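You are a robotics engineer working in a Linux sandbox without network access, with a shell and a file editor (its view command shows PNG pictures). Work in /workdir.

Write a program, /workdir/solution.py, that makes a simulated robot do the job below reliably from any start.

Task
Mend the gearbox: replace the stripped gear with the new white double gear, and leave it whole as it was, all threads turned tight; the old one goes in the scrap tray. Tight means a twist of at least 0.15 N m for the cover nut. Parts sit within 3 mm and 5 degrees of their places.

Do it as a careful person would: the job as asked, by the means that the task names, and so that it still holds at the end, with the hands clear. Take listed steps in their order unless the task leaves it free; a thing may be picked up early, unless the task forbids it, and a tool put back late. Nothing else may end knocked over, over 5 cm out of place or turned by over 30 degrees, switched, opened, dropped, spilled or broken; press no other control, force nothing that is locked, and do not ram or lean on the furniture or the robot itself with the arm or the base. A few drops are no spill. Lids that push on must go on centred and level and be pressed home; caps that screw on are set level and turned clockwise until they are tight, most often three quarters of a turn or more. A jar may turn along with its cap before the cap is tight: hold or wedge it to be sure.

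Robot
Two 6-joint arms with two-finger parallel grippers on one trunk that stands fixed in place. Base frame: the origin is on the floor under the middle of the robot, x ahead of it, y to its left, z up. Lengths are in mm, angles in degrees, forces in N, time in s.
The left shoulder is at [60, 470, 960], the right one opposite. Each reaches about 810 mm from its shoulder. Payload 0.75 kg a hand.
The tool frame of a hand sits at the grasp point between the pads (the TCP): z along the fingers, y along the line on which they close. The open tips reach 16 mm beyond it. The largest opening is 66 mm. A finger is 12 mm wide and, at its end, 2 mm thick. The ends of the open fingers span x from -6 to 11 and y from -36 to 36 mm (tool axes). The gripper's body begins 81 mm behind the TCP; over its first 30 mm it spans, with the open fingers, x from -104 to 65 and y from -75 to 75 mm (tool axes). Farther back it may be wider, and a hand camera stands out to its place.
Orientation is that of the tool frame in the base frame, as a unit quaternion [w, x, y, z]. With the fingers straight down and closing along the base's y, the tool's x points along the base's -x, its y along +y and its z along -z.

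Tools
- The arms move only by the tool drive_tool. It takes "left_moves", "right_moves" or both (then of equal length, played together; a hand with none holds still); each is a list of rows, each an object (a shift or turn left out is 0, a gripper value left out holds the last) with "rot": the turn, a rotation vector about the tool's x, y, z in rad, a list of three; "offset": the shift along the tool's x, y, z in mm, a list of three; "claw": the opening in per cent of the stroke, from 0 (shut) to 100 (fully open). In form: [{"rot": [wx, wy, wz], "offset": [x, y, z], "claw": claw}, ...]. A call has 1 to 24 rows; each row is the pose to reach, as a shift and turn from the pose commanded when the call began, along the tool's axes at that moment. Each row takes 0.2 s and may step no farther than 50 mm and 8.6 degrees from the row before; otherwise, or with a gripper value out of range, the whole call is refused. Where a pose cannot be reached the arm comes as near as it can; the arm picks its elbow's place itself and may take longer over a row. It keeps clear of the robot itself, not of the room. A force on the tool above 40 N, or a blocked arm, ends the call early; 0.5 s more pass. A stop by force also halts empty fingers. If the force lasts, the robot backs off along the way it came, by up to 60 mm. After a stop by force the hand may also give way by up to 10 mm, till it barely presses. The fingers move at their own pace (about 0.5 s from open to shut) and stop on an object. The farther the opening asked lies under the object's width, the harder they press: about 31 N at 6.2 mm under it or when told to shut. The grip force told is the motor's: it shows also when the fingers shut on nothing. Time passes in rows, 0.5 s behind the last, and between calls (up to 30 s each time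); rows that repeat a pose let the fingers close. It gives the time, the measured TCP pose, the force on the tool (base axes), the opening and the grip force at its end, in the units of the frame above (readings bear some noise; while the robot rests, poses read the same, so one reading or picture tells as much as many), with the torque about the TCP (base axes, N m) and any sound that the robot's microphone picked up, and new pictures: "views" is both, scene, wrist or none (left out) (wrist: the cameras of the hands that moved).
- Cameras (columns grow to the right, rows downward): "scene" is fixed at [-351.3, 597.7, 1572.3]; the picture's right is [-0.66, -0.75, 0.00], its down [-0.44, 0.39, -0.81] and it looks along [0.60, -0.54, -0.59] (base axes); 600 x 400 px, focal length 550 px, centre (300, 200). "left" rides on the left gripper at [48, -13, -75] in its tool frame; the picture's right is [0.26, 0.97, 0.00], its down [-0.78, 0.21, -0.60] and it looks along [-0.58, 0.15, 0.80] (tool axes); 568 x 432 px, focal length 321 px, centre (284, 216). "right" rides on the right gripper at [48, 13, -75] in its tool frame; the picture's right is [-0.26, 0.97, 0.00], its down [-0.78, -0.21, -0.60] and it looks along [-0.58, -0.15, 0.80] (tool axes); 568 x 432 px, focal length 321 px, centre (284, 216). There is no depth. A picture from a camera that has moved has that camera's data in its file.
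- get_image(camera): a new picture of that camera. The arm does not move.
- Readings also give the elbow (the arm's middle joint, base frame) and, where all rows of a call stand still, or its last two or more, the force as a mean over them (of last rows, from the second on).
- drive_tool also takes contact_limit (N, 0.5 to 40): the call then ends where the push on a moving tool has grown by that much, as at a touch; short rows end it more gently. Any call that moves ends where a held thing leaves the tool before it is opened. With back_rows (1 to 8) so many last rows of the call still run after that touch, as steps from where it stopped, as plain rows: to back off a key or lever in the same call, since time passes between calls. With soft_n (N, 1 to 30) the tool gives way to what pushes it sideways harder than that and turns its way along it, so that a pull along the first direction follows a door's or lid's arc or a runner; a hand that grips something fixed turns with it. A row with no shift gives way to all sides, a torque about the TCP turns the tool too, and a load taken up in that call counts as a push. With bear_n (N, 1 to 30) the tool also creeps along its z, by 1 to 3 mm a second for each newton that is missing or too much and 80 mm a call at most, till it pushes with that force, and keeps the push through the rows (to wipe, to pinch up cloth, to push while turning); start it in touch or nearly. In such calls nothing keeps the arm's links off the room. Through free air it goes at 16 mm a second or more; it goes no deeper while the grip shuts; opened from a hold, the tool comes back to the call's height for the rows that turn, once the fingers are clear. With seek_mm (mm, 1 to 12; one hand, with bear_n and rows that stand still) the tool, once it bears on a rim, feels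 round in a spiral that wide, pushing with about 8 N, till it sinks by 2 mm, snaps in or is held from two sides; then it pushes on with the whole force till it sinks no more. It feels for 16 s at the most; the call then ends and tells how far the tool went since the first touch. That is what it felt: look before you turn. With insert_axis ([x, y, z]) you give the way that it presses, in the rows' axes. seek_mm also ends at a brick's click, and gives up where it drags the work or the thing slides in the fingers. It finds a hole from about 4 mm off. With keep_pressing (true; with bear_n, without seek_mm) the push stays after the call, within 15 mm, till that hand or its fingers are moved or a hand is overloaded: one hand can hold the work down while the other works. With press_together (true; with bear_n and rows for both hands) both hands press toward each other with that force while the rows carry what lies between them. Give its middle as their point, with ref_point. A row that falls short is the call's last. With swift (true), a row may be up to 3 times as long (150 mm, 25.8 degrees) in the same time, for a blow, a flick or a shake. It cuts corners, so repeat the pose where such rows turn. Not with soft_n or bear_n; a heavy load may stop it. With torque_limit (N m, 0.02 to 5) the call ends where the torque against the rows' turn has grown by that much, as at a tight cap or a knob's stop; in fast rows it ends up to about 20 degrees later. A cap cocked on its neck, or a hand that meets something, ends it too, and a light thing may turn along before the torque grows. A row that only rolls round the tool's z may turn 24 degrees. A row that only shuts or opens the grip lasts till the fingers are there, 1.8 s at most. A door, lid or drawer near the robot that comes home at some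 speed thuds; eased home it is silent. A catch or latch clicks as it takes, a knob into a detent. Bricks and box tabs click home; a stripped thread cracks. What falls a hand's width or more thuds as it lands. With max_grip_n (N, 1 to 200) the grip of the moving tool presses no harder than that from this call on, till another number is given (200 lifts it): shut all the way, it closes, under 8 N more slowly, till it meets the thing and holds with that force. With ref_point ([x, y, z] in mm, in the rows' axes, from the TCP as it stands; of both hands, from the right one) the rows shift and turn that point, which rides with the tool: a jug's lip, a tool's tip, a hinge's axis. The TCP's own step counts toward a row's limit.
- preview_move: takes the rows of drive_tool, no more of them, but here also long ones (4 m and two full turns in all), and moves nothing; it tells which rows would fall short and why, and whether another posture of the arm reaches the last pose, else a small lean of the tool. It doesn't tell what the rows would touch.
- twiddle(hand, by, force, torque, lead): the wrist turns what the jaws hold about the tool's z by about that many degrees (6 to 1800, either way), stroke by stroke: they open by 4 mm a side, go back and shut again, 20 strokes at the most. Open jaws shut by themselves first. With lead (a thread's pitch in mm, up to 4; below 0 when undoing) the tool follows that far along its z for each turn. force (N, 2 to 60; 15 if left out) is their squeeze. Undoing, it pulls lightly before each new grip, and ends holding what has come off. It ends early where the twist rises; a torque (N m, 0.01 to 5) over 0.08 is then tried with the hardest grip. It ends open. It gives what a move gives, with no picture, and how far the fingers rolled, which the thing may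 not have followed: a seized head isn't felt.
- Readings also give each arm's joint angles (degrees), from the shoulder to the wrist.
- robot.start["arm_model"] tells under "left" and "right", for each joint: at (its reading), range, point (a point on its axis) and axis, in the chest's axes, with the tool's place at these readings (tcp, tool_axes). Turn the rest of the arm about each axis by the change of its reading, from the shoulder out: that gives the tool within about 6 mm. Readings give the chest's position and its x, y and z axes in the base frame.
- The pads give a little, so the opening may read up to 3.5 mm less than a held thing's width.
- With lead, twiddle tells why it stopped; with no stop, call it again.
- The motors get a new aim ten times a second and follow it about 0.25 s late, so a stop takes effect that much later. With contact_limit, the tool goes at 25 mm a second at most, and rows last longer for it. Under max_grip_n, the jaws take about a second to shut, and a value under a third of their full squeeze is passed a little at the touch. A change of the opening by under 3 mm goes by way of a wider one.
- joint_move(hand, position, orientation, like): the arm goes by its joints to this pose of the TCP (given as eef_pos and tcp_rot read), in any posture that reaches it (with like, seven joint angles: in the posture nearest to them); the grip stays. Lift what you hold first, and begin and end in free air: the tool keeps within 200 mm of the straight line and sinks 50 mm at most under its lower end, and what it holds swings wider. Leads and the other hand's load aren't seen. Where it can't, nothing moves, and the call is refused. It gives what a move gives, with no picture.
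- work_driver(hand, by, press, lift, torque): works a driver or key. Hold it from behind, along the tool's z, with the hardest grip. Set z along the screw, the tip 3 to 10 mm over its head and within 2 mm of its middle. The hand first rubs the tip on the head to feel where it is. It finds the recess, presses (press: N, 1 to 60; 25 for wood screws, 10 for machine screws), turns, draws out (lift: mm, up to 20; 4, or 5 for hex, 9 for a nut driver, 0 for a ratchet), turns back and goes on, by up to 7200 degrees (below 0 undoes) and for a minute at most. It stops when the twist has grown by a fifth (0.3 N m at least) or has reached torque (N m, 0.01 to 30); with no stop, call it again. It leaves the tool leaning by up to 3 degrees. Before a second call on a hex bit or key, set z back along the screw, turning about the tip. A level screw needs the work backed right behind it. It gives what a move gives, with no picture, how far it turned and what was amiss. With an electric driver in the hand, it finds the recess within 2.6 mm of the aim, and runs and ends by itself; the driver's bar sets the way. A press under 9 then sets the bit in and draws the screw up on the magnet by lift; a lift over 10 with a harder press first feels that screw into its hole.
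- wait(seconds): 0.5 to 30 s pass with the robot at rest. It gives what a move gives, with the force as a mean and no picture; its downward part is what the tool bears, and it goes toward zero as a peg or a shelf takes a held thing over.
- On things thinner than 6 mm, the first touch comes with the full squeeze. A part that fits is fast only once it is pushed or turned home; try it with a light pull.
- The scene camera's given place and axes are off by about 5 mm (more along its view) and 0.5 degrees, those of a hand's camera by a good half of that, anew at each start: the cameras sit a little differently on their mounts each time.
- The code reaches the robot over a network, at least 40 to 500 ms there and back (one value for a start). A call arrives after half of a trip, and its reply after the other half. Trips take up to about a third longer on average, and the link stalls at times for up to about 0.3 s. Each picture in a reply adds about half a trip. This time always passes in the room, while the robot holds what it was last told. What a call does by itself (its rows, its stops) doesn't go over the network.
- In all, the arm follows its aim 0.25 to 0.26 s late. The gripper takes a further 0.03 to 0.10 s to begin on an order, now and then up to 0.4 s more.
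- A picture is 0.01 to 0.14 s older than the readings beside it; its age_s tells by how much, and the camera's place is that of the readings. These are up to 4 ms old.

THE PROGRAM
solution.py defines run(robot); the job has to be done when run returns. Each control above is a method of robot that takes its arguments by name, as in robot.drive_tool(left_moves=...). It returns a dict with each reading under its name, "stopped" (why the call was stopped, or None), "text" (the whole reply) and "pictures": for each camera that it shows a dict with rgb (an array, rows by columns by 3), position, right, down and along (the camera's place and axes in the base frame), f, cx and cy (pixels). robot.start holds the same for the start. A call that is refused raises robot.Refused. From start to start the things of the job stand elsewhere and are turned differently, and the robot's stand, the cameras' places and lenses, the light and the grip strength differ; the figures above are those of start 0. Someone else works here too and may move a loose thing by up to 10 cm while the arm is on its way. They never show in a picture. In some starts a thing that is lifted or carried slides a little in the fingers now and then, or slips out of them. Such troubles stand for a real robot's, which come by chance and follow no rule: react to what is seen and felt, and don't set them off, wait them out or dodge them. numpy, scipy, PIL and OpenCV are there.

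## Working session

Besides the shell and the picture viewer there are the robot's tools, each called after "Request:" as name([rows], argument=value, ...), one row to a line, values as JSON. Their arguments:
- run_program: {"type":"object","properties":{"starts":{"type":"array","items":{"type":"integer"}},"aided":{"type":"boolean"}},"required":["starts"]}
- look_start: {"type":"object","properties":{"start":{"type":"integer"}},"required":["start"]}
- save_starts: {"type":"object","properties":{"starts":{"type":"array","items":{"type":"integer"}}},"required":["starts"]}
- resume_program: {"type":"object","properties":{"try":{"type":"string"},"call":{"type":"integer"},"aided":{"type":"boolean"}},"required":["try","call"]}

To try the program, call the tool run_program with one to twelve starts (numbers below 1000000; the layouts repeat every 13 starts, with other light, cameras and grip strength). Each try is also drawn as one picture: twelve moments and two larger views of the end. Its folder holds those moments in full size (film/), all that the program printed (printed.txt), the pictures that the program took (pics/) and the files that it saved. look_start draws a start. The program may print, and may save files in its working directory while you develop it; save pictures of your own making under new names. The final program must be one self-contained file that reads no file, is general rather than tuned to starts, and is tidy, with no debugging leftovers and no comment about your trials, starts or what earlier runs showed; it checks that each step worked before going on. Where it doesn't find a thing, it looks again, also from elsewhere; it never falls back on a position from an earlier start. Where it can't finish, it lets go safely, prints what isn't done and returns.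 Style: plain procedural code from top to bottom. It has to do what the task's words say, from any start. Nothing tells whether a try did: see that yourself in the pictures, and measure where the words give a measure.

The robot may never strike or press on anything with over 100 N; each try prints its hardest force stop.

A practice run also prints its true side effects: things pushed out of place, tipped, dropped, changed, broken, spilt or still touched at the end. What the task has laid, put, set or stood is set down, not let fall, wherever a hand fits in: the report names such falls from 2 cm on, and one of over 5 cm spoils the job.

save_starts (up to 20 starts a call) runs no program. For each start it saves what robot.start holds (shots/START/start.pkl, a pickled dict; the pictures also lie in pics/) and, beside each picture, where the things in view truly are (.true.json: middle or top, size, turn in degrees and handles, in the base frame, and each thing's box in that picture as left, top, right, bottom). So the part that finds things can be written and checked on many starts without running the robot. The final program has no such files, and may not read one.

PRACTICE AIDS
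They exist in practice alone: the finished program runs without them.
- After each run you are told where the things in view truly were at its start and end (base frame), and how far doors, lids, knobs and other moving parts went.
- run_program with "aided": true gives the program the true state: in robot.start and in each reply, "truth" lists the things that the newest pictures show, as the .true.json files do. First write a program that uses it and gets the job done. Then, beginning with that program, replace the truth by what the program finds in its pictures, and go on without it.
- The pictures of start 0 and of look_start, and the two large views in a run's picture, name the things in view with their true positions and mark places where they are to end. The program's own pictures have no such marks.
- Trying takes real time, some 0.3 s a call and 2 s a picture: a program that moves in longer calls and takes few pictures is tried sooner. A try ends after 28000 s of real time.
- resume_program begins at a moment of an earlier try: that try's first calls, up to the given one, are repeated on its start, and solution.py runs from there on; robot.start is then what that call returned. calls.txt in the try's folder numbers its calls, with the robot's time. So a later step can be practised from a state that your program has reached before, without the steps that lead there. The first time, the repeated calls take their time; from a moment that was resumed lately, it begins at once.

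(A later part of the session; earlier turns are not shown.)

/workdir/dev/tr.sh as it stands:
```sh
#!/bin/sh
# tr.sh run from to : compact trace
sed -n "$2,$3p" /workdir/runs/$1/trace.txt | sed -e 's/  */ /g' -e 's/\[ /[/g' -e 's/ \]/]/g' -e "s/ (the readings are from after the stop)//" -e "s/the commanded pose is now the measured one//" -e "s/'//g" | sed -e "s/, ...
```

Request:
run_program(starts=[103,104,105,106,107,108,109,110,111,112,113,114], aided=true)

```text
start 103: the program ran to its end; ended at 858 s after 516 calls; force stops 0; side effects: none; picture: runs/029_start103/film.png
truly, at the start (base frame, mm): gearbox frame middle [379.0, 59.0, 769.0], turned -65.0 degrees; pinion middle [361.0, 99.0, 772.0], turned -65.0 degrees; white double gear middle [333.0, -137.0, 737.0], turned -110.0 degrees; blue gear middle [393.0, 30.0, 789.0], turned -65.0 degrees; gearbox cover middle [379.0, 59.0, 806.0], turned -65.0 degrees; cover nut middle [347.0, 128.0, 817.0], turned -65.0 degrees; cover nut middle [411.0, -10.0, 817.0], turned -65.0 degrees; stripped gear middle [378.0, 65.0, 783.0], turned -65.0 degrees; scrap tray top [380.0, 242.0, 724.0], turned -72.0 degrees; scrap tray middle [380.0, 242.0, 734.0], turned -72.0 degrees; insulated screwdriver middle [544.0, -83.0, 726.0], turned 180.0 degrees; short link middle [589.0, -91.0, 728.0], turned -110.0 degrees; circuit board middle [570.0, -240.0, 726.0], turned -85.0 degrees; test probe middle [554.0, 290.0, 726.0], turned -90.0 degrees; long link middle [597.0, 80.0, 728.0], turned -82.0 degrees; red meter lead middle [640.0, 135.0, 726.0]
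truly, at the end (base frame, mm): gearbox frame middle [370.0, 69.0, 769.0], turned -80.0 degrees; pinion middle [363.0, 112.0, 772.0], turned -94.0 degrees; white double gear middle [369.0, 74.0, 783.0], turned -129.0 degrees; blue gear middle [376.0, 37.0, 789.0], turned -30.0 degrees; gearbox cover middle [371.0, 69.0, 806.0], turned -80.0 degrees; cover nut middle [357.0, 143.0, 817.0], turned -68.0 degrees; cover nut middle [383.0, -6.0, 817.0], turned -177.0 degrees; stripped gear middle [389.0, 238.0, 741.0], turned -63.0 degrees; scrap tray top [380.0, 242.0, 724.0], turned -72.0 degrees; scrap tray middle [380.0, 242.0, 734.0], turned -72.0 degrees; test probe middle [554.0, 290.0, 726.0], turned -90.0 degrees; circuit board middle [570.0, -240.0, 726.0], turned -85.0 degrees
truly, parts that move: printed wheel turns from 0 (shut) to 360 (open) degrees: 0 at the start, 0 to 0 on the way, 0 at the end; speed knob turns from 0 (shut) to 270 (open) degrees: 0 at the start, 0 to 0 on the way, 0 at the end; space bar slides from 0 (shut) to 2 (open) mm: -0 at the start, -0 to -0 on the way, -0 at the end; test button slides from 0 (shut) to 2 (open) mm: -0 at the start, -0 to -0 on the way, -0 at the end; direction switch turns from -25 (shut) to 25 (open) degrees: -0 at the start, -0 to -0 on the way, -0 at the end; voltage trimmer turns from 0 (shut) to 240 (open) degrees: 120 at the start, 120 to 120 on the way, 120 at the end; meter dial turns from 0 (shut) to 270 (open) degrees: 0 at the start, 0 to 0 on the way, 0 at the end
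Once more: the blue gear is not where it was

start 104: the program ran to its end; ended at 672 s after 469 calls; force stops 0; side effects: none; picture: runs/029_start104/film.png
truly, at the start (base frame, mm): gearbox frame middle [447.0, 52.0, 769.0], turned -106.0 degrees; pinion middle [459.0, 95.0, 772.0], turned -106.0 degrees; white double gear middle [389.0, -131.0, 737.0], turned 9.0 degrees; blue gear middle [439.0, 22.0, 789.0], turned -106.0 degrees; gearbox cover middle [447.0, 52.0, 806.0], turned -106.0 degrees; cover nut middle [468.0, 125.0, 817.0], turned -106.0 degrees; cover nut middle [427.0, -21.0, 817.0], turned -106.0 degrees; stripped gear middle [450.0, 58.0, 783.0], turned -106.0 degrees; scrap tray top [472.0, 219.0, 724.0], turned -92.0 degrees; scrap tray middle [472.0, 219.0, 734.0], turned -92.0 degrees; insulated screwdriver middle [594.0, -133.0, 726.0], turned 180.0 degrees; test probe middle [604.0, 240.0, 726.0], turned -90.0 degrees; short link middle [639.0, -141.0, 728.0], turned -110.0 degrees; circuit board middle [620.0, -290.0, 726.0], turned -85.0 degrees; printed wheel middle [622.0, 348.0, 760.0], turned to 0.0 degrees (shut 0.0, open 360.0); long link middle [647.0, 30.0, 728.0], turned -82.0 degrees
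truly, at the end (base frame, mm): gearbox frame middle [439.0, 39.0, 769.0], turned -104.0 degrees; pinion middle [450.0, 82.0, 772.0], turned -138.0 degrees; white double gear middle [440.0, 45.0, 783.0], turned 21.0 degrees; blue gear middle [431.0, 9.0, 789.0], turned -65.0 degrees; gearbox cover middle [439.0, 40.0, 806.0], turned -104.0 degrees; cover nut middle [458.0, 113.0, 817.0], turned -103.0 degrees; cover nut middle [420.0, -34.0, 817.0], turned 160.0 degrees; stripped gear middle [468.0, 223.0, 741.0], turned -89.0 degrees; scrap tray top [472.0, 219.0, 724.0], turned -92.0 degrees; scrap tray middle [472.0, 219.0, 734.0], turned -92.0 degrees
truly, parts that move: printed wheel turns from 0 (shut) to 360 (open) degrees: 0 at the start, 0 to 0 on the way, 0 at the end; speed knob turns from 0 (shut) to 270 (open) degrees: 0 at the start, 0 to 0 on the way, 0 at the end; space bar slides from 0 (shut) to 2 (open) mm: -0 at the start, -0 to -0 on the way, -0 at the end; direction switch turns from -25 (shut) to 25 (open) degrees: -0 at the start, -0 to -0 on the way, -0 at the end; test button slides from 0 (shut) to 2 (open) mm: -0 at the start, -0 to -0 on the way, -0 at the end; meter dial turns from 0 (shut) to 270 (open) degrees: 0 at the start, 0 to 0 on the way, 0 at the end

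start 105: the program ran to its end; ended at 793 s after 484 calls; force stops 0; side effects: none; picture: runs/029_start105/film.png
truly, at the start (base frame, mm): gearbox frame middle [338.0, 27.0, 769.0], turned -68.0 degrees; pinion middle [321.0, 68.0, 772.0], turned -68.0 degrees; white double gear middle [353.0, -154.0, 737.0], turned -25.0 degrees; blue gear middle [350.0, -3.0, 789.0], turned -68.0 degrees; gearbox cover middle [338.0, 27.0, 806.0], turned -68.0 degrees; cover nut middle [309.0, 97.0, 817.0], turned -68.0 degrees; cover nut middle [366.0, -44.0, 817.0], turned -68.0 degrees; stripped gear middle [336.0, 33.0, 783.0], turned -68.0 degrees; scrap tray top [402.0, 241.0, 724.0], turned -83.0 degrees; scrap tray middle [402.0, 241.0, 734.0], turned -83.0 degrees; test probe middle [504.0, 240.0, 726.0], turned -90.0 degrees; printed wheel middle [522.0, 348.0, 760.0], turned to 0.0 degrees (shut 0.0, open 360.0); insulated screwdriver middle [494.0, -133.0, 726.0], turned 180.0 degrees; long link middle [547.0, 30.0, 728.0], turned -82.0 degrees; red meter lead middle [590.0, 85.0, 726.0]; USB cable middle [612.0, 271.0, 735.0]
truly, at the end (base frame, mm): gearbox frame middle [336.0, 33.0, 769.0], turned -70.0 degrees; pinion middle [321.0, 75.0, 772.0], turned -84.0 degrees; white double gear middle [334.0, 39.0, 783.0], turned -36.0 degrees; blue gear middle [347.0, 3.0, 789.0], turned -16.0 degrees; gearbox cover middle [335.0, 34.0, 806.0], turned -70.0 degrees; cover nut middle [310.0, 105.0, 817.0], turned -68.0 degrees; cover nut middle [361.0, -38.0, 817.0], turned -145.0 degrees; stripped gear middle [400.0, 243.0, 741.0], turned -42.0 degrees; scrap tray top [402.0, 241.0, 724.0], turned -83.0 degrees; scrap tray middle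 [402.0, 241.0, 734.0], turned -83.0 degrees; printed wheel middle [522.0, 348.0, 760.0], turned to 0.0 degrees (shut 0.0, open 360.0); motor test rig middle [522.0, 420.0, 751.0], turned -90.0 degrees; circuit board middle [520.0, -290.0, 726.0], turned -85.0 degrees; test probe middle [504.0, 240.0, 726.0], turned -90.0 degrees
truly, parts that move: printed wheel turns from 0 (shut) to 360 (open) degrees: 0 at the start, 0 to 0 on the way, 0 at the end; speed knob turns from 0 (shut) to 270 (open) degrees: 0 at the start, 0 to 0 on the way, 0 at the end; direction switch turns from -25 (shut) to 25 (open) degrees: -0 at the start, -0 to -0 on the way, -0 at the end; enter key slides from 0 (shut) to 2 (open) mm: -0 at the start, -0 to -0 on the way, -0 at the end; space bar slides from 0 (shut) to 2 (open) mm: -0 at the start, -0 to -0 on the way, -0 at the end; meter dial turns from 0 (shut) to 270 (open) degrees: 0 at the start, 0 to 0 on the way, 0 at the end
Once more: the white gear is not where it was

start 106: the program ran to its end; ended at 870 s after 552 calls; force stops 0; side effects: none; picture: runs/029_start106/film.png
truly, at the start (base frame, mm): gearbox frame middle [440.0, 39.0, 769.0], turned -104.0 degrees; pinion middle [451.0, 82.0, 772.0], turned -104.0 degrees; white double gear middle [397.0, -133.0, 737.0], turned -80.0 degrees; blue gear middle [432.0, 8.0, 789.0], turned -104.0 degrees; gearbox cover middle [440.0, 39.0, 806.0], turned -104.0 degrees; cover nut middle [459.0, 113.0, 817.0], turned -104.0 degrees; cover nut middle [421.0, -34.0, 817.0], turned -104.0 degrees; stripped gear middle [442.0, 45.0, 783.0], turned -104.0 degrees; scrap tray top [490.0, 225.0, 724.0], turned -117.0 degrees; scrap tray middle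 [490.0, 225.0, 734.0], turned -117.0 degrees; test probe middle [604.0, 240.0, 726.0], turned -90.0 degrees; printed wheel middle [622.0, 348.0, 760.0], turned to 0.0 degrees (shut 0.0, open 360.0)
truly, at the end (base frame, mm): gearbox frame middle [427.0, 39.0, 769.0], turned -110.0 degrees; pinion middle [442.0, 80.0, 772.0], turned -103.0 degrees; white double gear middle [429.0, 45.0, 783.0], turned -113.0 degrees; blue gear middle [416.0, 9.0, 789.0], turned -81.0 degrees; gearbox cover middle [427.0, 39.0, 806.0], turned -110.0 degrees; cover nut middle [452.0, 111.0, 817.0], turned -120.0 degrees; cover nut middle [401.0, -33.0, 817.0], turned 153.0 degrees; stripped gear middle [485.0, 231.0, 741.0], turned -83.0 degrees; scrap tray top [490.0, 225.0, 724.0], turned -117.0 degrees; scrap tray middle [490.0, 225.0, 734.0], turned -117.0 degrees; printed wheel middle [622.0, 348.0, 760.0], turned to 0.0 degrees (shut 0.0, open 360.0); motor test rig middle [622.0, 420.0, 751.0], turned -90.0 degrees; circuit board middle [620.0, -290.0, 726.0], turned -85.0 degrees
truly, parts that move: printed wheel turns from 0 (shut) to 360 (open) degrees: 0 at the start, 0 to 0 on the way, 0 at the end; speed knob turns from 0 (shut) to 270 (open) degrees: 0 at the start, 0 to 0 on the way, 0 at the end; meter dial turns from 0 (shut) to 270 (open) degrees: 0 at the start, 0 to 0 on the way, 0 at the end; direction switch turns from -25 (shut) to 25 (open) degrees: -0 at the start, -0 to -0 on the way, -0 at the end

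start 107: the program ran to its end; ended at 836 s after 565 calls; force stops 0; side effects: none; picture: runs/029_start107/film.png
truly, at the start (base frame, mm): gearbox frame middle [434.0, -48.0, 769.0], turned -88.0 degrees; pinion middle [432.0, -4.0, 772.0], turned -88.0 degrees; white double gear middle [311.0, -82.0, 737.0], turned -177.0 degrees; blue gear middle [435.0, -80.0, 789.0], turned -88.0 degrees; gearbox cover middle [434.0, -48.0, 806.0], turned -88.0 degrees; cover nut middle [431.0, 28.0, 817.0], turned -88.0 degrees; cover nut middle [436.0, -124.0, 817.0], turned -88.0 degrees; stripped gear middle [435.0, -42.0, 783.0], turned -88.0 degrees; scrap tray top [321.0, 159.0, 724.0], turned -89.0 degrees; scrap tray middle [321.0, 159.0, 734.0], turned -89.0 degrees; test probe middle [504.0, 140.0, 726.0], turned -90.0 degrees; printed wheel middle [522.0, 248.0, 760.0], turned to 0.0 degrees (shut 0.0, open 360.0); insulated screwdriver middle [494.0, -233.0, 726.0], turned 180.0 degrees; long link middle [547.0, -70.0, 728.0], turned -82.0 degrees; red meter lead middle [590.0, -15.0, 726.0]; USB cable middle [612.0, 171.0, 735.0]
truly, at the end (base frame, mm): gearbox frame middle [430.0, -48.0, 769.0], turned -84.0 degrees; pinion middle [425.0, -4.0, 772.0], turned -100.0 degrees; white double gear middle [429.0, -42.0, 783.0], turned 144.0 degrees; blue gear middle [434.0, -79.0, 789.0], turned -134.0 degrees; gearbox cover middle [431.0, -48.0, 806.0], turned -84.0 degrees; cover nut middle [422.0, 28.0, 817.0], turned -74.0 degrees; cover nut middle [439.0, -123.0, 817.0], turned -157.0 degrees; stripped gear middle [323.0, 161.0, 741.0], turned -86.0 degrees; scrap tray top [321.0, 160.0, 724.0], turned -89.0 degrees;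 scrap tray middle [321.0, 160.0, 734.0], turned -89.0 degrees; circuit board middle [520.0, -390.0, 726.0], turned -85.0 degrees; motor test rig middle [522.0, 320.0, 751.0], turned -90.0 degrees; printed wheel middle [522.0, 248.0, 760.0], turned to 0.0 degrees (shut 0.0, open 360.0); insulated screwdriver middle [494.0, -233.0, 726.0], turned 180.0 degrees; short link middle [539.0, -241.0, 728.0], turned -110.0 degrees; black meter lead middle [590.0, 340.0, 732.0]
truly, parts that move: printed wheel turns from 0 (shut) to 360 (open) degrees: 0 at the start, 0 to 0 on the way, 0 at the end; speed knob turns from 0 (shut) to 270 (open) degrees: 0 at the start, 0 to 0 on the way, 0 at the end; space bar slides from 0 (shut) to 2 (open) mm: -0 at the start, -0 to -0 on the way, -0 at the end; enter key slides from 0 (shut) to 2 (open) mm: -0 at the start, -0 to -0 on the way, -0 at the end; direction switch turns from -25 (shut) to 25 (open) degrees: -0 at the start, -0 to -0 on the way, -0 at the end

start 108: the program ran to its end; ended at 624 s after 461 calls; force stops 0; side effects: none; picture: runs/029_start108/film.png
truly, at the start (base frame, mm): gearbox frame middle [313.0, 184.0, 769.0], turned -108.0 degrees; pinion middle [327.0, 225.0, 772.0], turned -108.0 degrees; white double gear middle [291.0, -39.0, 737.0], turned 156.0 degrees; blue gear middle [303.0, 153.0, 789.0], turned -108.0 degrees; gearbox cover middle [313.0, 184.0, 806.0], turned -108.0 degrees; cover nut middle [337.0, 256.0, 817.0], turned -108.0 degrees; cover nut middle [290.0, 111.0, 817.0], turned -108.0 degrees; stripped gear middle [316.0, 189.0, 783.0], turned -108.0 degrees; scrap tray top [342.0, 367.0, 724.0], turned -80.0 degrees; insulated screwdriver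 middle [444.0, 17.0, 726.0], turned 180.0 degrees; short link middle [489.0, 9.0, 728.0], turned -110.0 degrees; scrap tray middle [342.0, 367.0, 734.0], turned -80.0 degrees; circuit board middle [470.0, -140.0, 726.0], turned -85.0 degrees; long link middle [497.0, 180.0, 728.0], turned -82.0 degrees; test probe middle [454.0, 390.0, 726.0], turned -90.0 degrees; printed wheel middle [472.0, 498.0, 760.0], turned to 0.0 degrees (shut 0.0, open 360.0)
truly, at the end (base frame, mm): gearbox frame middle [306.0, 186.0, 769.0], turned -109.0 degrees; pinion middle [321.0, 227.0, 772.0], turned -129.0 degrees; white double gear middle [309.0, 191.0, 783.0], turned -142.0 degrees; blue gear middle [296.0, 155.0, 789.0], turned -79.0 degrees; gearbox cover middle [307.0, 186.0, 806.0], turned -109.0 degrees; cover nut middle [331.0, 258.0, 817.0], turned -123.0 degrees; cover nut middle [282.0, 114.0, 817.0], turned -123.0 degrees; stripped gear middle [339.0, 374.0, 741.0], turned -79.0 degrees; scrap tray top [342.0, 367.0, 724.0], turned -80.0 degrees; scrap tray middle [342.0, 367.0, 734.0], turned -80.0 degrees; printed wheel middle [472.0, 498.0, 760.0], turned to 0.0 degrees (shut 0.0, open 360.0); test probe middle [454.0, 390.0, 726.0], turned -90.0 degrees; motor test rig middle [472.0, 570.0, 751.0], turned -90.0 degrees; USB cable middle [563.0, 421.0, 735.0]; spray button middle [640.0, -480.0, 844.0], slid to -0.0 (shut 0.0, open 6.0); long link middle [497.0, 180.0, 728.0], turned -82.0 degrees
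truly, parts that move: printed wheel turns from 0 (shut) to 360 (open) degrees: 0 at the start, 0 to 0 on the way, 0 at the end; spray button slides from 0 (shut) to 6 (open) mm: -0 at the start, -0 to -0 on the way, -0 at the end; speed knob turns from 0 (shut) to 270 (open) degrees: 0 at the start, 0 to 0 on the way, 0 at the end; space bar slides from 0 (shut) to 2 (open) mm: -0 at the start, -0 to -0 on the way, -0 at the end; direction switch turns from -25 (shut) to 25 (open) degrees: -0 at the start, -0 to -0 on the way, -0 at the end; enter key slides from 0 (shut) to 2 (open) mm: -0 at the start, -0 to -0 on the way, -0 at the end

start 109: the program ran to its end; ended at 740 s after 531 calls; force stops 0; side effects: none; picture: runs/029_start109/film.png
truly, at the start (base frame, mm): gearbox frame middle [411.0, 13.0, 769.0], turned -109.0 degrees; pinion middle [425.0, 54.0, 772.0], turned -109.0 degrees; white double gear middle [399.0, -136.0, 737.0], turned -167.0 degrees; blue gear middle [400.0, -18.0, 789.0], turned -109.0 degrees; gearbox cover middle [411.0, 13.0, 806.0], turned -109.0 degrees; cover nut middle [435.0, 84.0, 817.0], turned -109.0 degrees; cover nut middle [386.0, -59.0, 817.0], turned -109.0 degrees; stripped gear middle [414.0, 18.0, 783.0], turned -109.0 degrees; scrap tray top [464.0, 198.0, 724.0], turned -92.0 degrees; scrap tray middle [464.0, 198.0, 734.0], turned -92.0 degrees; test probe middle [554.0, 190.0, 726.0], turned -90.0 degrees; printed wheel middle [572.0, 298.0, 760.0], turned to 0.0 degrees (shut 0.0, open 360.0); insulated screwdriver middle [544.0, -183.0, 726.0], turned 180.0 degrees; motor test rig middle [572.0, 370.0, 751.0], turned -90.0 degrees; short link middle [589.0, -191.0, 728.0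], turned -110.0 degrees; USB cable middle [662.0, 221.0, 735.0]
truly, at the end (base frame, mm): gearbox frame middle [403.0, 12.0, 769.0], turned -106.0 degrees; pinion middle [416.0, 55.0, 772.0], turned -144.0 degrees; white double gear middle [405.0, 18.0, 783.0], turned -173.0 degrees; blue gear middle [394.0, -18.0, 789.0], turned -158.0 degrees; gearbox cover middle [404.0, 12.0, 806.0], turned -106.0 degrees; cover nut middle [425.0, 85.0, 817.0], turned -121.0 degrees; cover nut middle [382.0, -61.0, 817.0], turned 137.0 degrees; stripped gear middle [471.0, 198.0, 741.0], turned -89.0 degrees; scrap tray top [464.0, 198.0, 724.0], turned -92.0 degrees; scrap tray middle [464.0, 198.0, 734.0], turned -92.0 degrees; circuit board middle [570.0, -340.0, 726.0], turned -85.0 degrees; test probe middle [554.0, 190.0, 726.0], turned -90.0 degrees
truly, parts that move: printed wheel turns from 0 (shut) to 360 (open) degrees: 0 at the start, 0 to 0 on the way, 0 at the end; speed knob turns from 0 (shut) to 270 (open) degrees: 0 at the start, 0 to 0 on the way, 0 at the end; enter key slides from 0 (shut) to 2 (open) mm: -0 at the start, -0 to -0 on the way, -0 at the end; space bar slides from 0 (shut) to 2 (open) mm: -0 at the start, -0 to -0 on the way, -0 at the end; direction switch turns from -25 (shut) to 25 (open) degrees: -0 at the start, -0 to -0 on the way, -0 at the end

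start 110: the program ran to its end; ended at 775 s after 532 calls; force stops 0; side effects: none; picture: runs/029_start110/film.png
truly, at the start (base frame, mm): gearbox frame middle [390.0, 20.0, 769.0], turned -84.0 degrees; pinion middle [385.0, 63.0, 772.0], turned -84.0 degrees; white double gear middle [319.0, -145.0, 737.0], turned 126.0 degrees; blue gear middle [393.0, -12.0, 789.0], turned -84.0 degrees; gearbox cover middle [390.0, 20.0, 806.0], turned -84.0 degrees; cover nut middle [381.0, 95.0, 817.0], turned -84.0 degrees; cover nut middle [398.0, -56.0, 817.0], turned -84.0 degrees; stripped gear middle [390.0, 26.0, 783.0], turned -84.0 degrees; scrap tray top [379.0, 215.0, 724.0], turned -77.0 degrees; scrap tray middle [379.0, 215.0, 734.0], turned -77.0 degrees; test probe middle [504.0, 240.0, 726.0], turned -90.0 degrees; insulated screwdriver middle [494.0, -133.0, 726.0], turned 180.0 degrees; printed wheel middle [522.0, 348.0, 760.0], turned to 0.0 degrees (shut 0.0, open 360.0); long link middle [547.0, 30.0, 728.0], turned -82.0 degrees; short link middle [539.0, -141.0, 728.0], turned -110.0 degrees; red meter lead middle [590.0, 85.0, 726.0]
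truly, at the end (base frame, mm): gearbox frame middle [383.0, 25.0, 769.0], turned -97.0 degrees; pinion middle [389.0, 68.0, 772.0], turned -100.0 degrees; white double gear middle [384.0, 31.0, 783.0], turned 71.0 degrees; blue gear middle [379.0, -7.0, 789.0], turned -146.0 degrees; gearbox cover middle [383.0, 24.0, 806.0], turned -97.0 degrees; cover nut middle [392.0, 100.0, 817.0], turned -112.0 degrees; cover nut middle [374.0, -51.0, 817.0], turned -170.0 degrees; stripped gear middle [380.0, 217.0, 741.0], turned -73.0 degrees; scrap tray top [379.0, 215.0, 724.0], turned -77.0 degrees; scrap tray middle [379.0, 215.0, 734.0], turned -77.0 degrees; circuit board middle [520.0, -290.0, 726.0], turned -85.0 degrees; test probe middle [504.0, 240.0, 726.0], turned -90.0 degrees
truly, parts that move: printed wheel turns from 0 (shut) to 360 (open) degrees: 0 at the start, 0 to 0 on the way, 0 at the end; speed knob turns from 0 (shut) to 270 (open) degrees: 0 at the start, 0 to 0 on the way, 0 at the end; enter key slides from 0 (shut) to 2 (open) mm: -0 at the start, -0 to -0 on the way, -0 at the end; space bar slides from 0 (shut) to 2 (open) mm: -0 at the start, -0 to -0 on the way, -0 at the end; direction switch turns from -25 (shut) to 25 (open) degrees: -0 at the start, -0 to -0 on the way, -0 at the end
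Once more: the blue gear is not where it was

start 111: the program ran to its end; ended at 761 s after 543 calls; force stops 0; side effects: none; picture: runs/029_start111/film.png
truly, at the start (base frame, mm): gearbox frame middle [465.0, -133.0, 769.0], turned -129.0 degrees; pinion middle [492.0, -99.0, 772.0], turned -129.0 degrees; white double gear middle [325.0, -222.0, 737.0], turned -180.0 degrees; blue gear middle [444.0, -158.0, 789.0], turned -129.0 degrees; gearbox cover middle [465.0, -133.0, 806.0], turned -129.0 degrees; cover nut middle [513.0, -74.0, 817.0], turned -129.0 degrees; cover nut middle [416.0, -192.0, 817.0], turned -129.0 degrees; stripped gear middle [469.0, -129.0, 783.0], turned -129.0 degrees; scrap tray top [583.0, 58.0, 724.0], turned -158.0 degrees; insulated screwdriver middle [432.0, -337.0, 726.0], turned 135.0 degrees; short link middle [458.0, -375.0, 728.0], turned -155.0 degrees; circuit board middle [339.0, -467.0, 726.0], turned -130.0 degrees; scrap tray middle [583.0, 58.0, 734.0], turned -158.0 degrees; cross screwdriver middle [389.0, -573.0, 735.0], turned -131.0 degrees; long link middle [585.0, -260.0, 728.0], turned -127.0 degrees; enter key middle [621.0, -501.0, 739.0], slid to -0.0 (shut 0.0, open 2.0)
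truly, at the end (base frame, mm): gearbox frame middle [463.0, -131.0, 769.0], turned -130.0 degrees; pinion middle [491.0, -97.0, 772.0], turned -137.0 degrees; white double gear middle [467.0, -126.0, 783.0], turned 109.0 degrees; blue gear middle [442.0, -155.0, 789.0], turned 173.0 degrees; gearbox cover middle [463.0, -131.0, 806.0], turned -130.0 degrees; cover nut middle [512.0, -73.0, 817.0], turned 141.0 degrees; cover nut middle [413.0, -189.0, 817.0], turned 129.0 degrees; stripped gear middle [588.0, 70.0, 741.0], turned -94.0 degrees; scrap tray top [582.0, 58.0, 724.0], turned -158.0 degrees; circuit board middle [339.0, -467.0, 726.0], turned -130.0 degrees; cross screwdriver middle [389.0, -573.0, 735.0], turned -131.0 degrees; short link middle [458.0, -375.0, 728.0], turned -155.0 degrees; insulated screwdriver middle [432.0, -337.0, 726.0], turned 135.0 degrees; pen middle [389.0, -643.0, 725.0], turned -123.0 degrees; iron cord middle [264.0, -700.0, 726.0]; solder dispenser middle [467.0, -629.0, 729.0], turned 145.0 degrees
truly, parts that move: enter key slides from 0 (shut) to 2 (open) mm: -0 at the start, -0 to -0 on the way, -0 at the end; printed wheel turns from 0 (shut) to 360 (open) degrees: 0 at the start, 0 to 0 on the way, 0 at the end; space bar slides from 0 (shut) to 2 (open) mm: -0 at the start, -0 to -0 on the way, -0 at the end; speed knob turns from 0 (shut) to 270 (open) degrees: 0 at the start, 0 to 0 on the way, 0 at the end

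start 112: the program ran to its end; ended at 776 s after 542 calls; force stops 0; side effects: none; picture: runs/029_start112/film.png
truly, at the start (base frame, mm): gearbox frame middle [428.0, -34.0, 769.0], turned -72.0 degrees; pinion middle [415.0, 8.0, 772.0], turned -72.0 degrees; white double gear middle [348.0, -195.0, 737.0], turned -46.0 degrees; blue gear middle [438.0, -65.0, 789.0], turned -72.0 degrees; gearbox cover middle [428.0, -34.0, 806.0], turned -72.0 degrees; cover nut middle [405.0, 38.0, 817.0], turned -72.0 degrees; cover nut middle [452.0, -107.0, 817.0], turned -72.0 degrees; stripped gear middle [428.0, -28.0, 783.0], turned -72.0 degrees; scrap tray top [403.0, 216.0, 724.0], turned -94.0 degrees; scrap tray middle [403.0, 216.0, 734.0], turned -94.0 degrees; test probe middle [554.0, 190.0, 726.0], turned -90.0 degrees; insulated screwdriver middle [544.0, -183.0, 726.0], turned 180.0 degrees; long link middle [597.0, -20.0, 728.0], turned -82.0 degrees; printed wheel middle [572.0, 298.0, 760.0], turned to 0.0 degrees (shut 0.0, open 360.0); short link middle [589.0, -191.0, 728.0], turned -110.0 degrees; circuit board middle [570.0, -340.0, 726.0], turned -85.0 degrees
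truly, at the end (base frame, mm): gearbox frame middle [417.0, -22.0, 769.0], turned -65.0 degrees; pinion middle [398.0, 18.0, 772.0], turned -65.0 degrees; white double gear middle [414.0, -16.0, 783.0], turned -79.0 degrees; blue gear middle [430.0, -51.0, 789.0], turned -85.0 degrees; gearbox cover middle [417.0, -22.0, 806.0], turned -65.0 degrees; cover nut middle [385.0, 47.0, 817.0], turned -56.0 degrees; cover nut middle [449.0, -91.0, 817.0], turned -131.0 degrees; scrap tray middle [405.0, 219.0, 734.0], turned -94.0 degrees; circuit board middle [570.0, -340.0, 726.0], turned -85.0 degrees; test probe middle [554.0, 190.0, 726.0], turned -90.0 degrees
truly, parts that move: printed wheel turns from 0 (shut) to 360 (open) degrees: 0 at the start, 0 to 0 on the way, 0 at the end; speed knob turns from 0 (shut) to 270 (open) degrees: 0 at the start, 0 to 0 on the way, 0 at the end; meter dial turns from 0 (shut) to 270 (open) degrees: 0 at the start, 0 to 0 on the way, 0 at the end; space bar slides from 0 (shut) to 2 (open) mm: -0 at the start, -0 to -0 on the way, -0 at the end; enter key slides from 0 (shut) to 2 (open) mm: -0 at the start, -0 to -0 on the way, -0 at the end; direction switch turns from -25 (shut) to 25 (open) degrees: -0 at the start, -0 to -0 on the way, -0 at the end; test button slides from 0 (shut) to 2 (open) mm: -0 at the start, -0 to -0 on the way, -0 at the end; solder wire slides from 0 (shut) to 45 (open) mm: 0 at the start, 0 to 0 on the way, 0 at the end
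Once more: the white gear is not where it was

start 113: the program ran to its end; ended at 543 s after 369 calls; force stops 8, the hardest at 57 N; side effects: gb cover is still touched; gb nut1 is still touched; picture: runs/029_start113/film.png
truly, at the start (base frame, mm): gearbox frame middle [391.0, 83.0, 769.0], turned -85.0 degrees; pinion middle [387.0, 127.0, 772.0], turned -85.0 degrees; white double gear middle [502.0, -66.0, 737.0], turned 22.0 degrees; blue gear middle [393.0, 51.0, 789.0], turned -85.0 degrees; gearbox cover middle [391.0, 83.0, 806.0], turned -85.0 degrees; cover nut middle [385.0, 159.0, 817.0], turned -85.0 degrees; cover nut middle [397.0, 7.0, 817.0], turned -85.0 degrees; stripped gear middle [391.0, 89.0, 783.0], turned -85.0 degrees; scrap tray top [518.0, 169.0, 724.0], turned 176.0 degrees; scrap tray middle [518.0, 169.0, 734.0], turned 176.0 degrees; test probe middle [604.0, 240.0, 726.0], turned -90.0 degrees; printed wheel middle [622.0, 348.0, 760.0], turned to 0.0 degrees (shut 0.0, open 360.0)
truly, at the end (base frame, mm): gearbox frame middle [385.0, 224.0, 769.0], turned 68.0 degrees; white double gear middle [382.0, 219.0, 784.0], turned 167.0 degrees; blue gear middle [396.0, 254.0, 789.0], turned 120.0 degrees; gearbox cover middle [385.0, 225.0, 806.0], turned 69.0 degrees; cover nut middle [449.0, 245.0, 727.0], turned -66.0 degrees; cover nut middle [413.0, 295.0, 823.0], turned -72.0 degrees; stripped gear middle [518.0, 161.0, 741.0], turned -74.0 degrees; scrap tray top [518.0, 169.0, 724.0], turned 176.0 degrees; scrap tray middle [518.0, 169.0, 734.0], turned 176.0 degrees; USB cable middle [712.0, 271.0, 735.0]; black meter lead middle [690.0, 440.0, 732.0]; long link middle [647.0, 30.0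, 728.0], turned -82.0 degrees; red meter lead middle [690.0, 85.0, 726.0]; breadboard middle [735.0, 465.0, 730.0], turned -96.0 degrees; multimeter middle [808.0, 255.0, 741.0], turned -86.0 degrees; red supply wire middle [825.0, 329.0, 770.0]
truly, parts that move: printed wheel turns from 0 (shut) to 360 (open) degrees: 0 at the start, 0 to 0 on the way, 0 at the end; speed knob turns from 0 (shut) to 270 (open) degrees: 0 at the start, 0 to 0 on the way, 0 at the end
Once more: the left arm could not go on: stopped in row 6 (left hand): the arm was blocked; the commanded pose is now the measured one
Once more: the left arm could not go on: stopped in row 6 (left hand): the force on the tool passed its limit at 40 N (the readings are from after the stop); the commanded pose is now the measured one
Once more: the left arm could not go on: stopped in row 4 (left hand): the arm was blocked; the commanded pose is now the measured one
Once more: the left arm could not go on: stopped in row 4 (left hand): the force on the tool passed its limit at 40 N (the readings are from after the stop); the commanded pose is now the measured one
Stopped: the left arm could not go on: stopped in row 4 (left hand): the force on the tool passed its limit at 40 N (the readings are from after the stop); the commanded pose is now the measured one
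Not done: refit right nut; refit left nut; slide_back
Once more: the left arm could not go on: stopped in row 12 (left hand): the force on the tool passed its limit at 40 N (the readings are from after the stop); the commanded pose is now the measured one
Once more: the left arm could not go on: stopped in row 4 (left hand): the force on the tool passed its limit at 57 N (the readings are from after the stop); the commanded pose is now the measured one
Once more: the left arm could not go on: stopped in row 4 (left hand): the force on the tool passed its limit at 52 N (the readings are from after the stop); the commanded pose is now the measured one
Once more: the left arm could not go on: stopped in row 8 (left hand): the force on the tool passed its limit at 53 N (the readings are from after the stop); the commanded pose is now the measured one
The left hand is not clear: the left arm could not go on: stopped in row 4 (left hand): the force on the tool passed its limit at 47 N (the readings are from after the stop); the commanded pose is now the measured one

start 114: the program ran to its end; ended at 851 s after 600 calls; force stops 0; side effects: none; picture: runs/029_start114/film.png
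truly, at the start (base frame, mm): gearbox frame middle [428.0, -7.0, 769.0], turned -57.0 degrees; pinion middle [404.0, 30.0, 772.0], turned -57.0 degrees; white double gear middle [402.0, -180.0, 737.0], turned 54.0 degrees; blue gear middle [445.0, -34.0, 789.0], turned -57.0 degrees; gearbox cover middle [428.0, -7.0, 806.0], turned -57.0 degrees; cover nut middle [387.0, 57.0, 817.0], turned -57.0 degrees; cover nut middle [469.0, -71.0, 817.0], turned -57.0 degrees; stripped gear middle [426.0, -2.0, 783.0], turned -57.0 degrees; scrap tray top [403.0, 199.0, 724.0], turned -111.0 degrees; insulated screwdriver middle [544.0, -183.0, 726.0], turned 180.0 degrees; scrap tray middle [403.0, 199.0, 734.0], turned -111.0 degrees; short link middle [589.0, -191.0, 728.0], turned -110.0 degrees; long link middle [597.0, -20.0, 728.0], turned -82.0 degrees; circuit board middle [570.0, -340.0, 726.0], turned -85.0 degrees; red meter lead middle [640.0, 35.0, 726.0]
truly, at the end (base frame, mm): gearbox frame middle [426.0, 15.0, 769.0], turned -62.0 degrees; pinion middle [406.0, 54.0, 772.0], turned -87.0 degrees; white double gear middle [424.0, 21.0, 783.0], turned 60.0 degrees; blue gear middle [442.0, -13.0, 789.0], turned -76.0 degrees; gearbox cover middle [426.0, 15.0, 806.0], turned -62.0 degrees; cover nut middle [390.0, 82.0, 817.0], turned -70.0 degrees; cover nut middle [462.0, -52.0, 817.0], turned -128.0 degrees; stripped gear middle [400.0, 198.0, 741.0], turned -38.0 degrees; scrap tray top [403.0, 199.0, 724.0], turned -111.0 degrees; scrap tray middle [403.0, 199.0, 734.0], turned -111.0 degrees; printed wheel middle [572.0, 298.0, 760.0], turned to 0.0 degrees (shut 0.0, open 360.0); motor test rig middle [572.0, 370.0, 751.0], turned -90.0 degrees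; circuit board middle [570.0, -340.0, 726.0], turned -85.0 degrees; test probe middle [554.0, 190.0, 726.0], turned -90.0 degrees
truly, parts that move: printed wheel turns from 0 (shut) to 360 (open) degrees: 0 at the start, 0 to 0 on the way, 0 at the end; speed knob turns from 0 (shut) to 270 (open) degrees: 0 at the start, 0 to 0 on the way, 0 at the end; space bar slides from 0 (shut) to 2 (open) mm: -0 at the start, -0 to -0 on the way, -0 at the end; meter dial turns from 0 (shut) to 270 (open) degrees: 0 at the start, 0 to 0 on the way, 0 at the end; direction switch turns from -25 (shut) to 25 (open) degrees: -0 at the start, -0 to -0 on the way, -0 at the end
```

```bash
cd /workdir; grep -n '!!!!!\|=====\|-----' runs/029_start113/trace.txt | cut -c1-150
```

```text
33:===== remove left nut
110:===== remove right nut
181:===== remove cover
201:===== remove blue gear
220:===== scrap stripped gear
243:===== refit white gear
279:===== refit blue gear
314:===== refit cover
348:===== refit right nut
386:!!!!! Once more: the left arm could not go on: stopped in row 6 (left hand): the arm was blocked; the commanded pose is now the measured one ['ri 
390:!!!!! Once more: the left arm could not go on: stopped in row 6 (left hand): the force on the tool passed its limit at 40 N (the readings are from
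394:!!!!! Once more: the left arm could not go on: stopped in row 4 (left hand): the arm was blocked; the commanded pose is now the measured one ['ri 
398:!!!!! Once more: the left arm could not go on: stopped in row 4 (left hand): the force on the tool passed its limit at 40 N (the readings are from
402:!!!!! Stopped: the left arm could not go on: stopped in row 4 (left hand): the force on the tool passed its limit at 40 N (the readings are from a
403:!!!!! Not done: refit right nut; refit left nut; slide_back []
404:===== withdraw left
406:!!!!! Once more: the left arm could not go on: stopped in row 12 (left hand): the force on the tool passed its limit at 40 N (the readings are fro
408:!!!!! Once more: the left arm could not go on: stopped in row 4 (left hand): the force on the tool passed its limit at 57 N (the readings are from
410:!!!!! Once more: the left arm could not go on: stopped in row 4 (left hand): the force on the tool passed its limit at 52 N (the readings are from
412:!!!!! Once more: the left arm could not go on: stopped in row 8 (left hand): the force on the tool passed its limit at 53 N (the readings are from
414:!!!!! The left hand is not clear: the left arm could not go on: stopped in row 4 (left hand): the force on the tool passed its limit at 47 N (the 
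415:===== withdraw right
```

View /workdir/runs/029_start113/film.png

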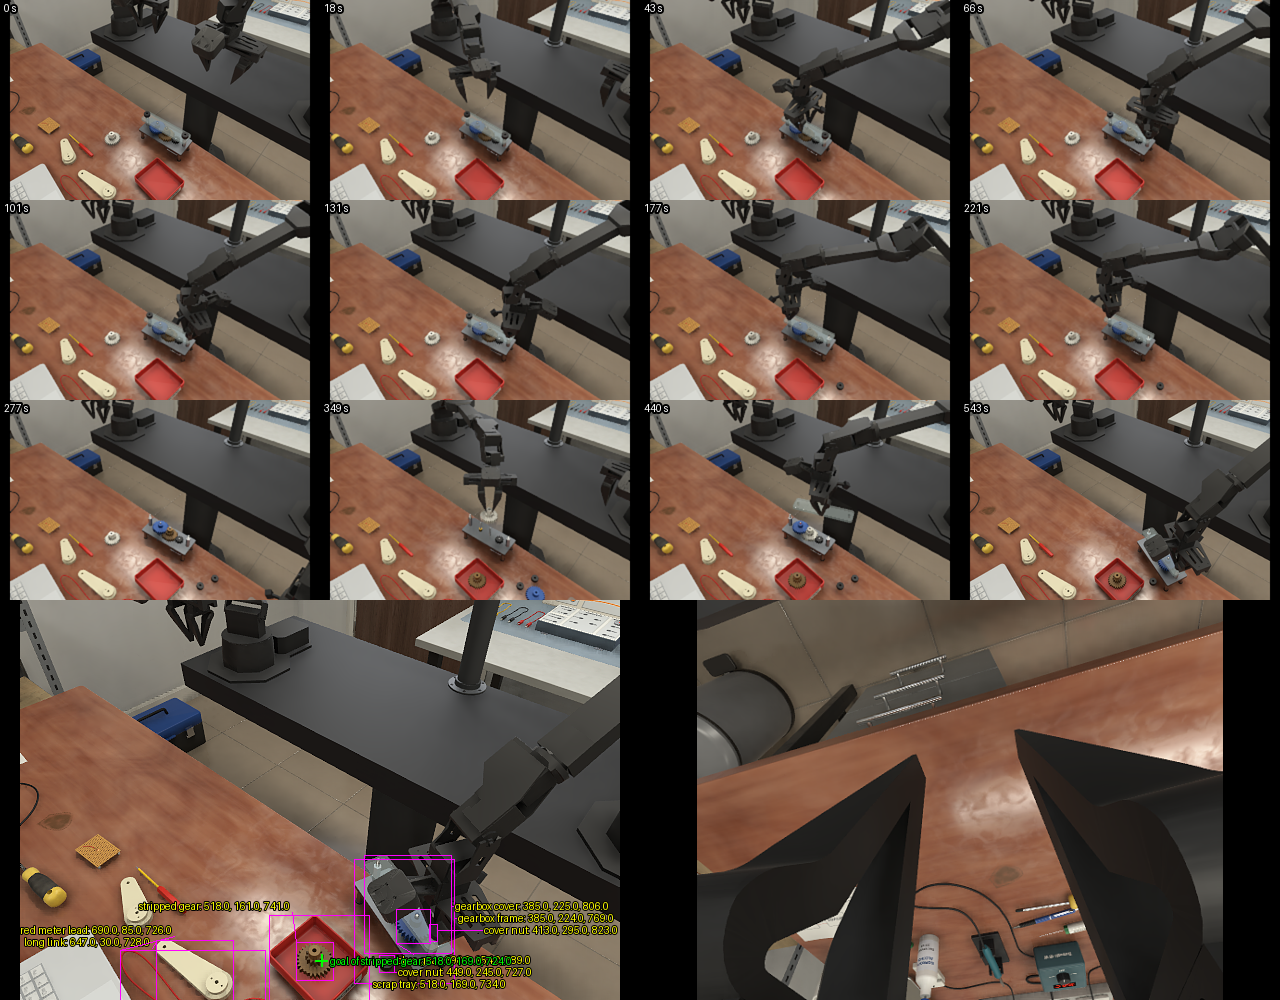

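```bash
cd /workdir; dev/tr.sh 029_start113 343 406 250
```

```text
307 t=455 l relax<let_go [397. 91.8 818.7] off [-0.7 1.7 -1.5] F [4.1, -4.7, 4.9] 0.01 w 42.8 33.2 roll 32.5 
308 t=457 l set_claw<let_go [397. 91.7 818.8] off [-0.7 1.6 -1.4] F [0.4, -0.6, 1.3] 0.03 w 65.9 0.2 roll 32.5 
309 t=459 l lift<let_go [396. 92.1 852.8] off [-4.1 4.7 -16.2] F [-1.1, 1.1, -4.0] 0.01 w 65.9 0.1 roll 32.7 
 #310 gearbox [396.3 92.4 765.1] -84.7 [ge 0.85] T(383 91 769 y-85 t0) 
 truth frame 383 91 769 y-85 t0; inion 379 134 772 y-62 t0; gear 382 97 783 y14 t0; gear 387 59 789 y-31 t0; cover 384 90 806 y-85 t0; r nut 446 270 727 y-89 t0; r nut 396 290 727 y-77 t0; gear 518 161 741 y-74 t0; tray 518 169 734 y176 t0
===== refit right nut
311 t=461 l regain_aim<travel [396.9 91. 853.9] off [0. 0. 0.] F [0.7, -0.4, -0.3] 0.01 w 65.9 0.0 roll 32.7 stopped in row 2 (left hand): the force on the tool changed by as much as was asked; the commanded pose now lies on the rows line, as far alo
312 t=464 l travel<come_down [410.5 287. 794.4] off [1.7 -3.5 9.5] F [1.7, -2.1, 3.0] -0.02 w 32.8 0.0 roll -4.9 
 #313 right nut [407.6 290.4 719.1] -27.2 [ri 0.84] T(396 290 727 y-77 t0) 
314 t=466 l lower<come_down [411.2 288.3 760.4] off [2.7 -4.1 8.3] F [1.7, -1.5, 3.1] 0.02 w 32.8 0.0 roll -6.2 
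 #315 right nut [407.9 290.7 719.3] -27.2 [ri 0.79] T(396 290 727 y-77 t0) 
316 t=467 l lower<come_down [410.8 289.7 740.4] off [2.9 -3.7 8.8] F [1.5, -0.6, 2.0] 0.03 w 32.8 0.0 roll -7.0 
317 t=468 l relax<come_down [410.7 289.9 739.9] off [-1.8 -1. -0.6] F [3.0, -0.1, -1.2] -0.02 w 32.8 0.0 roll -7.2 
 #318 right nut [408.7 290.8 718.9] -27.2 [ri 0.71] T(396 290 727 y-77 t0) 
319 t=469 l set_claw<shut_on [410.6 290. 739.9] off [-1.9 -0.9 -0.6] F [2.8, -0.8, -0.5] 0.04 w 20.5 33.1 roll -7.2 
320 t=471 l lift<pick_up [412.7 289.8 771.6] off [-4.9 1.5 -9.2] F [2.1, -1.0, -3.9] -0.04 w 20.5 33.7 roll -7.0 
322 t=475 l travel<come_down [404.5 20. 886.2] off [1. -0.5 10.3] F [1.7, -2.3, 3.5] 0.03 w 20.5 33.0 roll -60.2 
 #323 gearbox [395.3 94.4 765.9] -84.0 [ri 0.80, ge 0.77] T(383 91 769 y-85 t0) grip [3.4 0.1 19.9] rel [-1.5 -1.9 55.8] tilt [-0.3 0.6] H(387 16 873 y-44 t1)
324 t=477 l lower<come_down [405.5 18.3 861.] off [0.1 -1. 9.9] F [1.9, -2.1, 2.5] 0.0 w 20.5 33.2 roll -60.4 
 #325 gearbox [395.7 94.2 765.9] -84.1 [ri 0.83, ge 0.81] T(383 91 769 y-85 t0) grip [3.5 0.1 19.8] rel [0.2 -1.4 30.7] tilt [-0.3 0.1] H(388 14 848 y-44 t1)
326 t=478 l lower<come_down [406.3 17.4 842.9] off [-0.4 -2.3 9.5] F [1.9, -2.7, 2.8] 0.0 w 20.5 33.6 roll -60.9 
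327 t=479 l relax<come_down [406. 18. 842.6] off [-2.3 0.5 -3.6] F [-0.3, -0.2, 0.1] 0.04 w 20.5 33.1 roll -60.9 
 #328 gearbox [396.3 94.1 765.7] -84.2 [ri 0.83, ge 0.81] T(383 91 769 y-85 t0) grip [3.5 0.1 19.8] rel [0.4 -1.3 12.5] tilt [-0.3 0.] H(389 13 830 y-44 t1)
329 t=480 l nudge<settle [407. 17.8 842.5] off [-2.5 -0.3 -3.8] F [2.2, -3.5, 0.1] 0.03 w 20.5 32.7 roll -60.9 
 settled True [1.2 0.6 0.5] -> [0.2 0.8 0.6] slant 0.1 swing -0.2
330 t=482 l poise<start_thread [407.5 18.4 840.1] off [-0.3 -2. 7.1] F [-3.1, 4.4, 0.9] -0.01 w 20.5 32.7 roll -60.9 
331 t=484 l press_on<start_thread [408.4 18.6 835.3] off [0.6 -1.8 13.5] F [-3.4, 3.4, 11.9] -0.04 w 20.5 33.3 roll -60.8 
 #332 gearbox [396.8 93.6 766.] -84.2 [ri 0.80, ge 0.71] T(383 90 769 y-85 t0) grip [3.5 0.2 19.8] rel [-0.4 0.8 4.9] tilt [-0.3 -0.3] H(391 15 823 y-43 t0)
333 t=485 l press<start_thread [408.4 18.6 835.3] off [0.5 -1.6 12.7] F [-3.4, 4.4, 9.2] -0.02 w 20.5 32.4 roll -60.8 
334 t=490 l start_thread<put_on [401. 17.8 832.] off [-1.2 -0.5 9.4] F [-6.4, 6.9, 3.1] 0.0 w 20.9 33.1 roll 92.2 
335 t=491 l holds_fast<start_thread [400.9 17.8 831.8] off [-3.6 2.6 -7.7] F [-3.0, 2.5, -5.5] -0.02 w 20.9 33.4 roll 93.0 
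336 t=492 l holds_fast<start_thread [400.9 17.9 831.9] off [-3.6 2.7 -10.1] F [-2.5, 2.8, -6.2] 0.0 w 20.9 33.6 roll 93.0 
337 t=493 l holds_fast<start_thread [400.7 18.1 832.2] off [-3.8 2.9 -12.3] F [-2.6, 1.7, -6.6] -0.02 w 20.9 32.8 roll 93.0 
338 t=494 l holds_fast<start_thread [400.3 18.2 832.8] off [-4.2 3. -14.2] F [-1.5, 0.9, -6.8] -0.05 w 20.9 32.8 roll 93.0 
339 t=494 l holds_fast<start_thread [400.1 18.4 833.1] off [-4.4 3.2 -16.4] F [0.1, -2.5, -6.7] -0.04 w 20.9 32.7 roll 93.0 
340 t=495 l holds_fast<start_thread [399.8 19.3 834.3] off [-4.7 4.1 -17.7] F [-1.2, 0.0, -6.9] -0.03 w 20.9 32.7 roll 93.0 
341 t=496 l holds_fast<start_thread [399.4 19.8 835.6] off [-5.1 4.6 -18.9] F [-3.0, 3.3, -7.7] -0.01 w 20.9 33.1 roll 93.0 
342 t=497 l holds_fast<start_thread [399.3 20.1 836.] off [-5.2 4.9 -21.] F [-0.7, -0.6, -7.8] -0.07 w 20.9 33.5 roll 92.9 
343 t=498 l holds_fast<start_thread [399.2 20.5 836.4] off [-5.3 5.3 -23.1] F [0.4, -2.0, -7.2] -0.06 w 20.5 33.3 roll 92.9 
344 t=499 l holds_fast<start_thread [398.9 21.5 838.2] off [-5.6 6.3 -23.8] F [-1.4, 1.9, -9.9] -0.04 w 20.5 32.8 roll 92.9 
345 t=500 l lift<put_on [399.3 26.2 848.5] off [-4.6 10.3 -34.2] F [-1.1, 5.1, -14.3] 0.04 w 20.5 32.6 roll 92.7 
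347 t=502 l regain_aim<travel [400. 26.2 850.5] off [0. 0. 0.] F [-1.4, 0.9, -5.9] 0.02 w 20.5 32.9 roll 92.7 stopped in row 2 (left hand): the force on the tool changed by as much as was asked; the commanded pose now lies on the rows line, as far al
348 t=504 l travel<view_from_above [377.5 28.4 902.1] off [0. 0. 0.] F [-0.5, -16.8, 14.4] 0.05 w 20.9 33.3 roll 91.8 stopped in row 6 (left hand): the arm was blocked
!!!!! Once more: the left arm could not go on: stopped in row 6 (left hand): the arm was blocked;  [ri 0.89, ge 0.49]
349 t=509 l travel<come_down [428.1 25.6 891.7] off [20.4 5.1 15.7] F [16.2, -22.1, 21.5] 0.02 w 20.5 32.6 roll -60.7
351 t=511 l lift<expect [421.6 36.6 906.5] off [11.4 19.5 -34.7] F [-9.2, 13.3, -13.6] -0.12 w 20.5 33.3 roll -60.1
352 t=513 l travel<view_from_above [422.5 87.2 922.8] off [0. 0. 0.] F [-8.1, 11.8, -3.0] -0.07 w 20.5 32.9 roll -52.4 stopped in row 6 (left hand): the force on the tool passed its limit at 40 N
!!!!! Once more: the left arm could not go on: stopped in row 6 (left hand): the force on the tool passed its limit at 40 N;  [ri 0.44, ri 0.44, ge 0.14]
353 t=515 l travel<come_down [407.2 3.5 903.3] off [-0.5 -17. 27.3] F [11.4, -19.9, 19.1] 0.09 w 20.5 32.8 roll -61.9
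355 t=517 l lift<expect [405.9 13.2 927.5] off [-4.8 -3.2 -25.6] F [-7.6, 8.4, -15.9] 0.04 w 20.5 33.1 roll -61.4
356 t=519 l travel<view_from_above [389.8 42.2 922.2] off [0. 0. 0.] F [-8.3, 14.1, -7.6] -0.03 w 20.5 32.8 roll -59.0 stopped in row 4 (left hand): the arm was blocked
!!!!! Once more: the left arm could not go on: stopped in row 4 (left hand): the arm was blocked;  [ri 0.48, ri 0.48, ge 0.14]
357 t=520 l travel<come_down [425.4 19.3 912.2] off [17.7 -1.2 36.2] F [16.2, -7.6, 21.8] 0.0 w 20.5 32.9 roll -61.1
359 t=524 l lift<expect [407.5 15.1 935.1] off [-3.5 -0.9 -26.9] F [-6.7, 9.3, -16.9] 0.0 w 20.5 32.8 roll -60.9
360 t=525 l travel<view_from_above [392.5 45.3 922.4] off [0. 0. 0.] F [-8.1, 14.3, -9.2] -0.01 w 20.5 32.8 roll -56.2 stopped in row 4 (left hand): the force on the tool passed its limit at 40 N
!!!!! Once more: the left arm could not go on: stopped in row 4 (left hand): the force on the tool passed its limit at 40 N;  [ri 0.45, ri 0.41, ge 0.12]
361 t=526 l travel<come_down [423.6 16.6 914.9] off [15.9 -3.9 38.9] F [14.6, -9.1, 22.9] -0.03 w 20.5 33.3 roll -61.2
363 t=529 l lift<expect [409.3 15.2 940.1] off [-1.8 -0.7 -24.7] F [-5.7, 8.1, -17.1] -0.01 w 20.5 33.0 roll -61.2
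364 t=531 l travel<view_from_above [395.7 44.6 925.5] off [0. 0. 0.] F [-9.8, 14.0, -16.4] -0.02 w 20.9 33.0 roll -55.9 stopped in row 4 (left hand): the force on the tool passed its limit at 40 N
!!!!! Stopped: the left arm could not go on: stopped in row 4 (left hand): the force on the tool passed its limit at 40 N;  [ri 0.46, ri 0.48, ge 0.13]
!!!!! Not done: refit right nut; refit left nut; slide_back []
===== withdraw left
365 t=534 l travel<park [430.2 285.3 831.3] off [0. 0. 0.] F [0.9, -1.4, 1.9] -0.03 w 20.2 33.2 roll -5.3 stopped in row 12 (left hand): the force on the tool passed its limit at 40 N
!!!!! Once more: the left arm could not go on: stopped in row 12 (left hand): the force on the tool passed its limit at 40 N;  []
```

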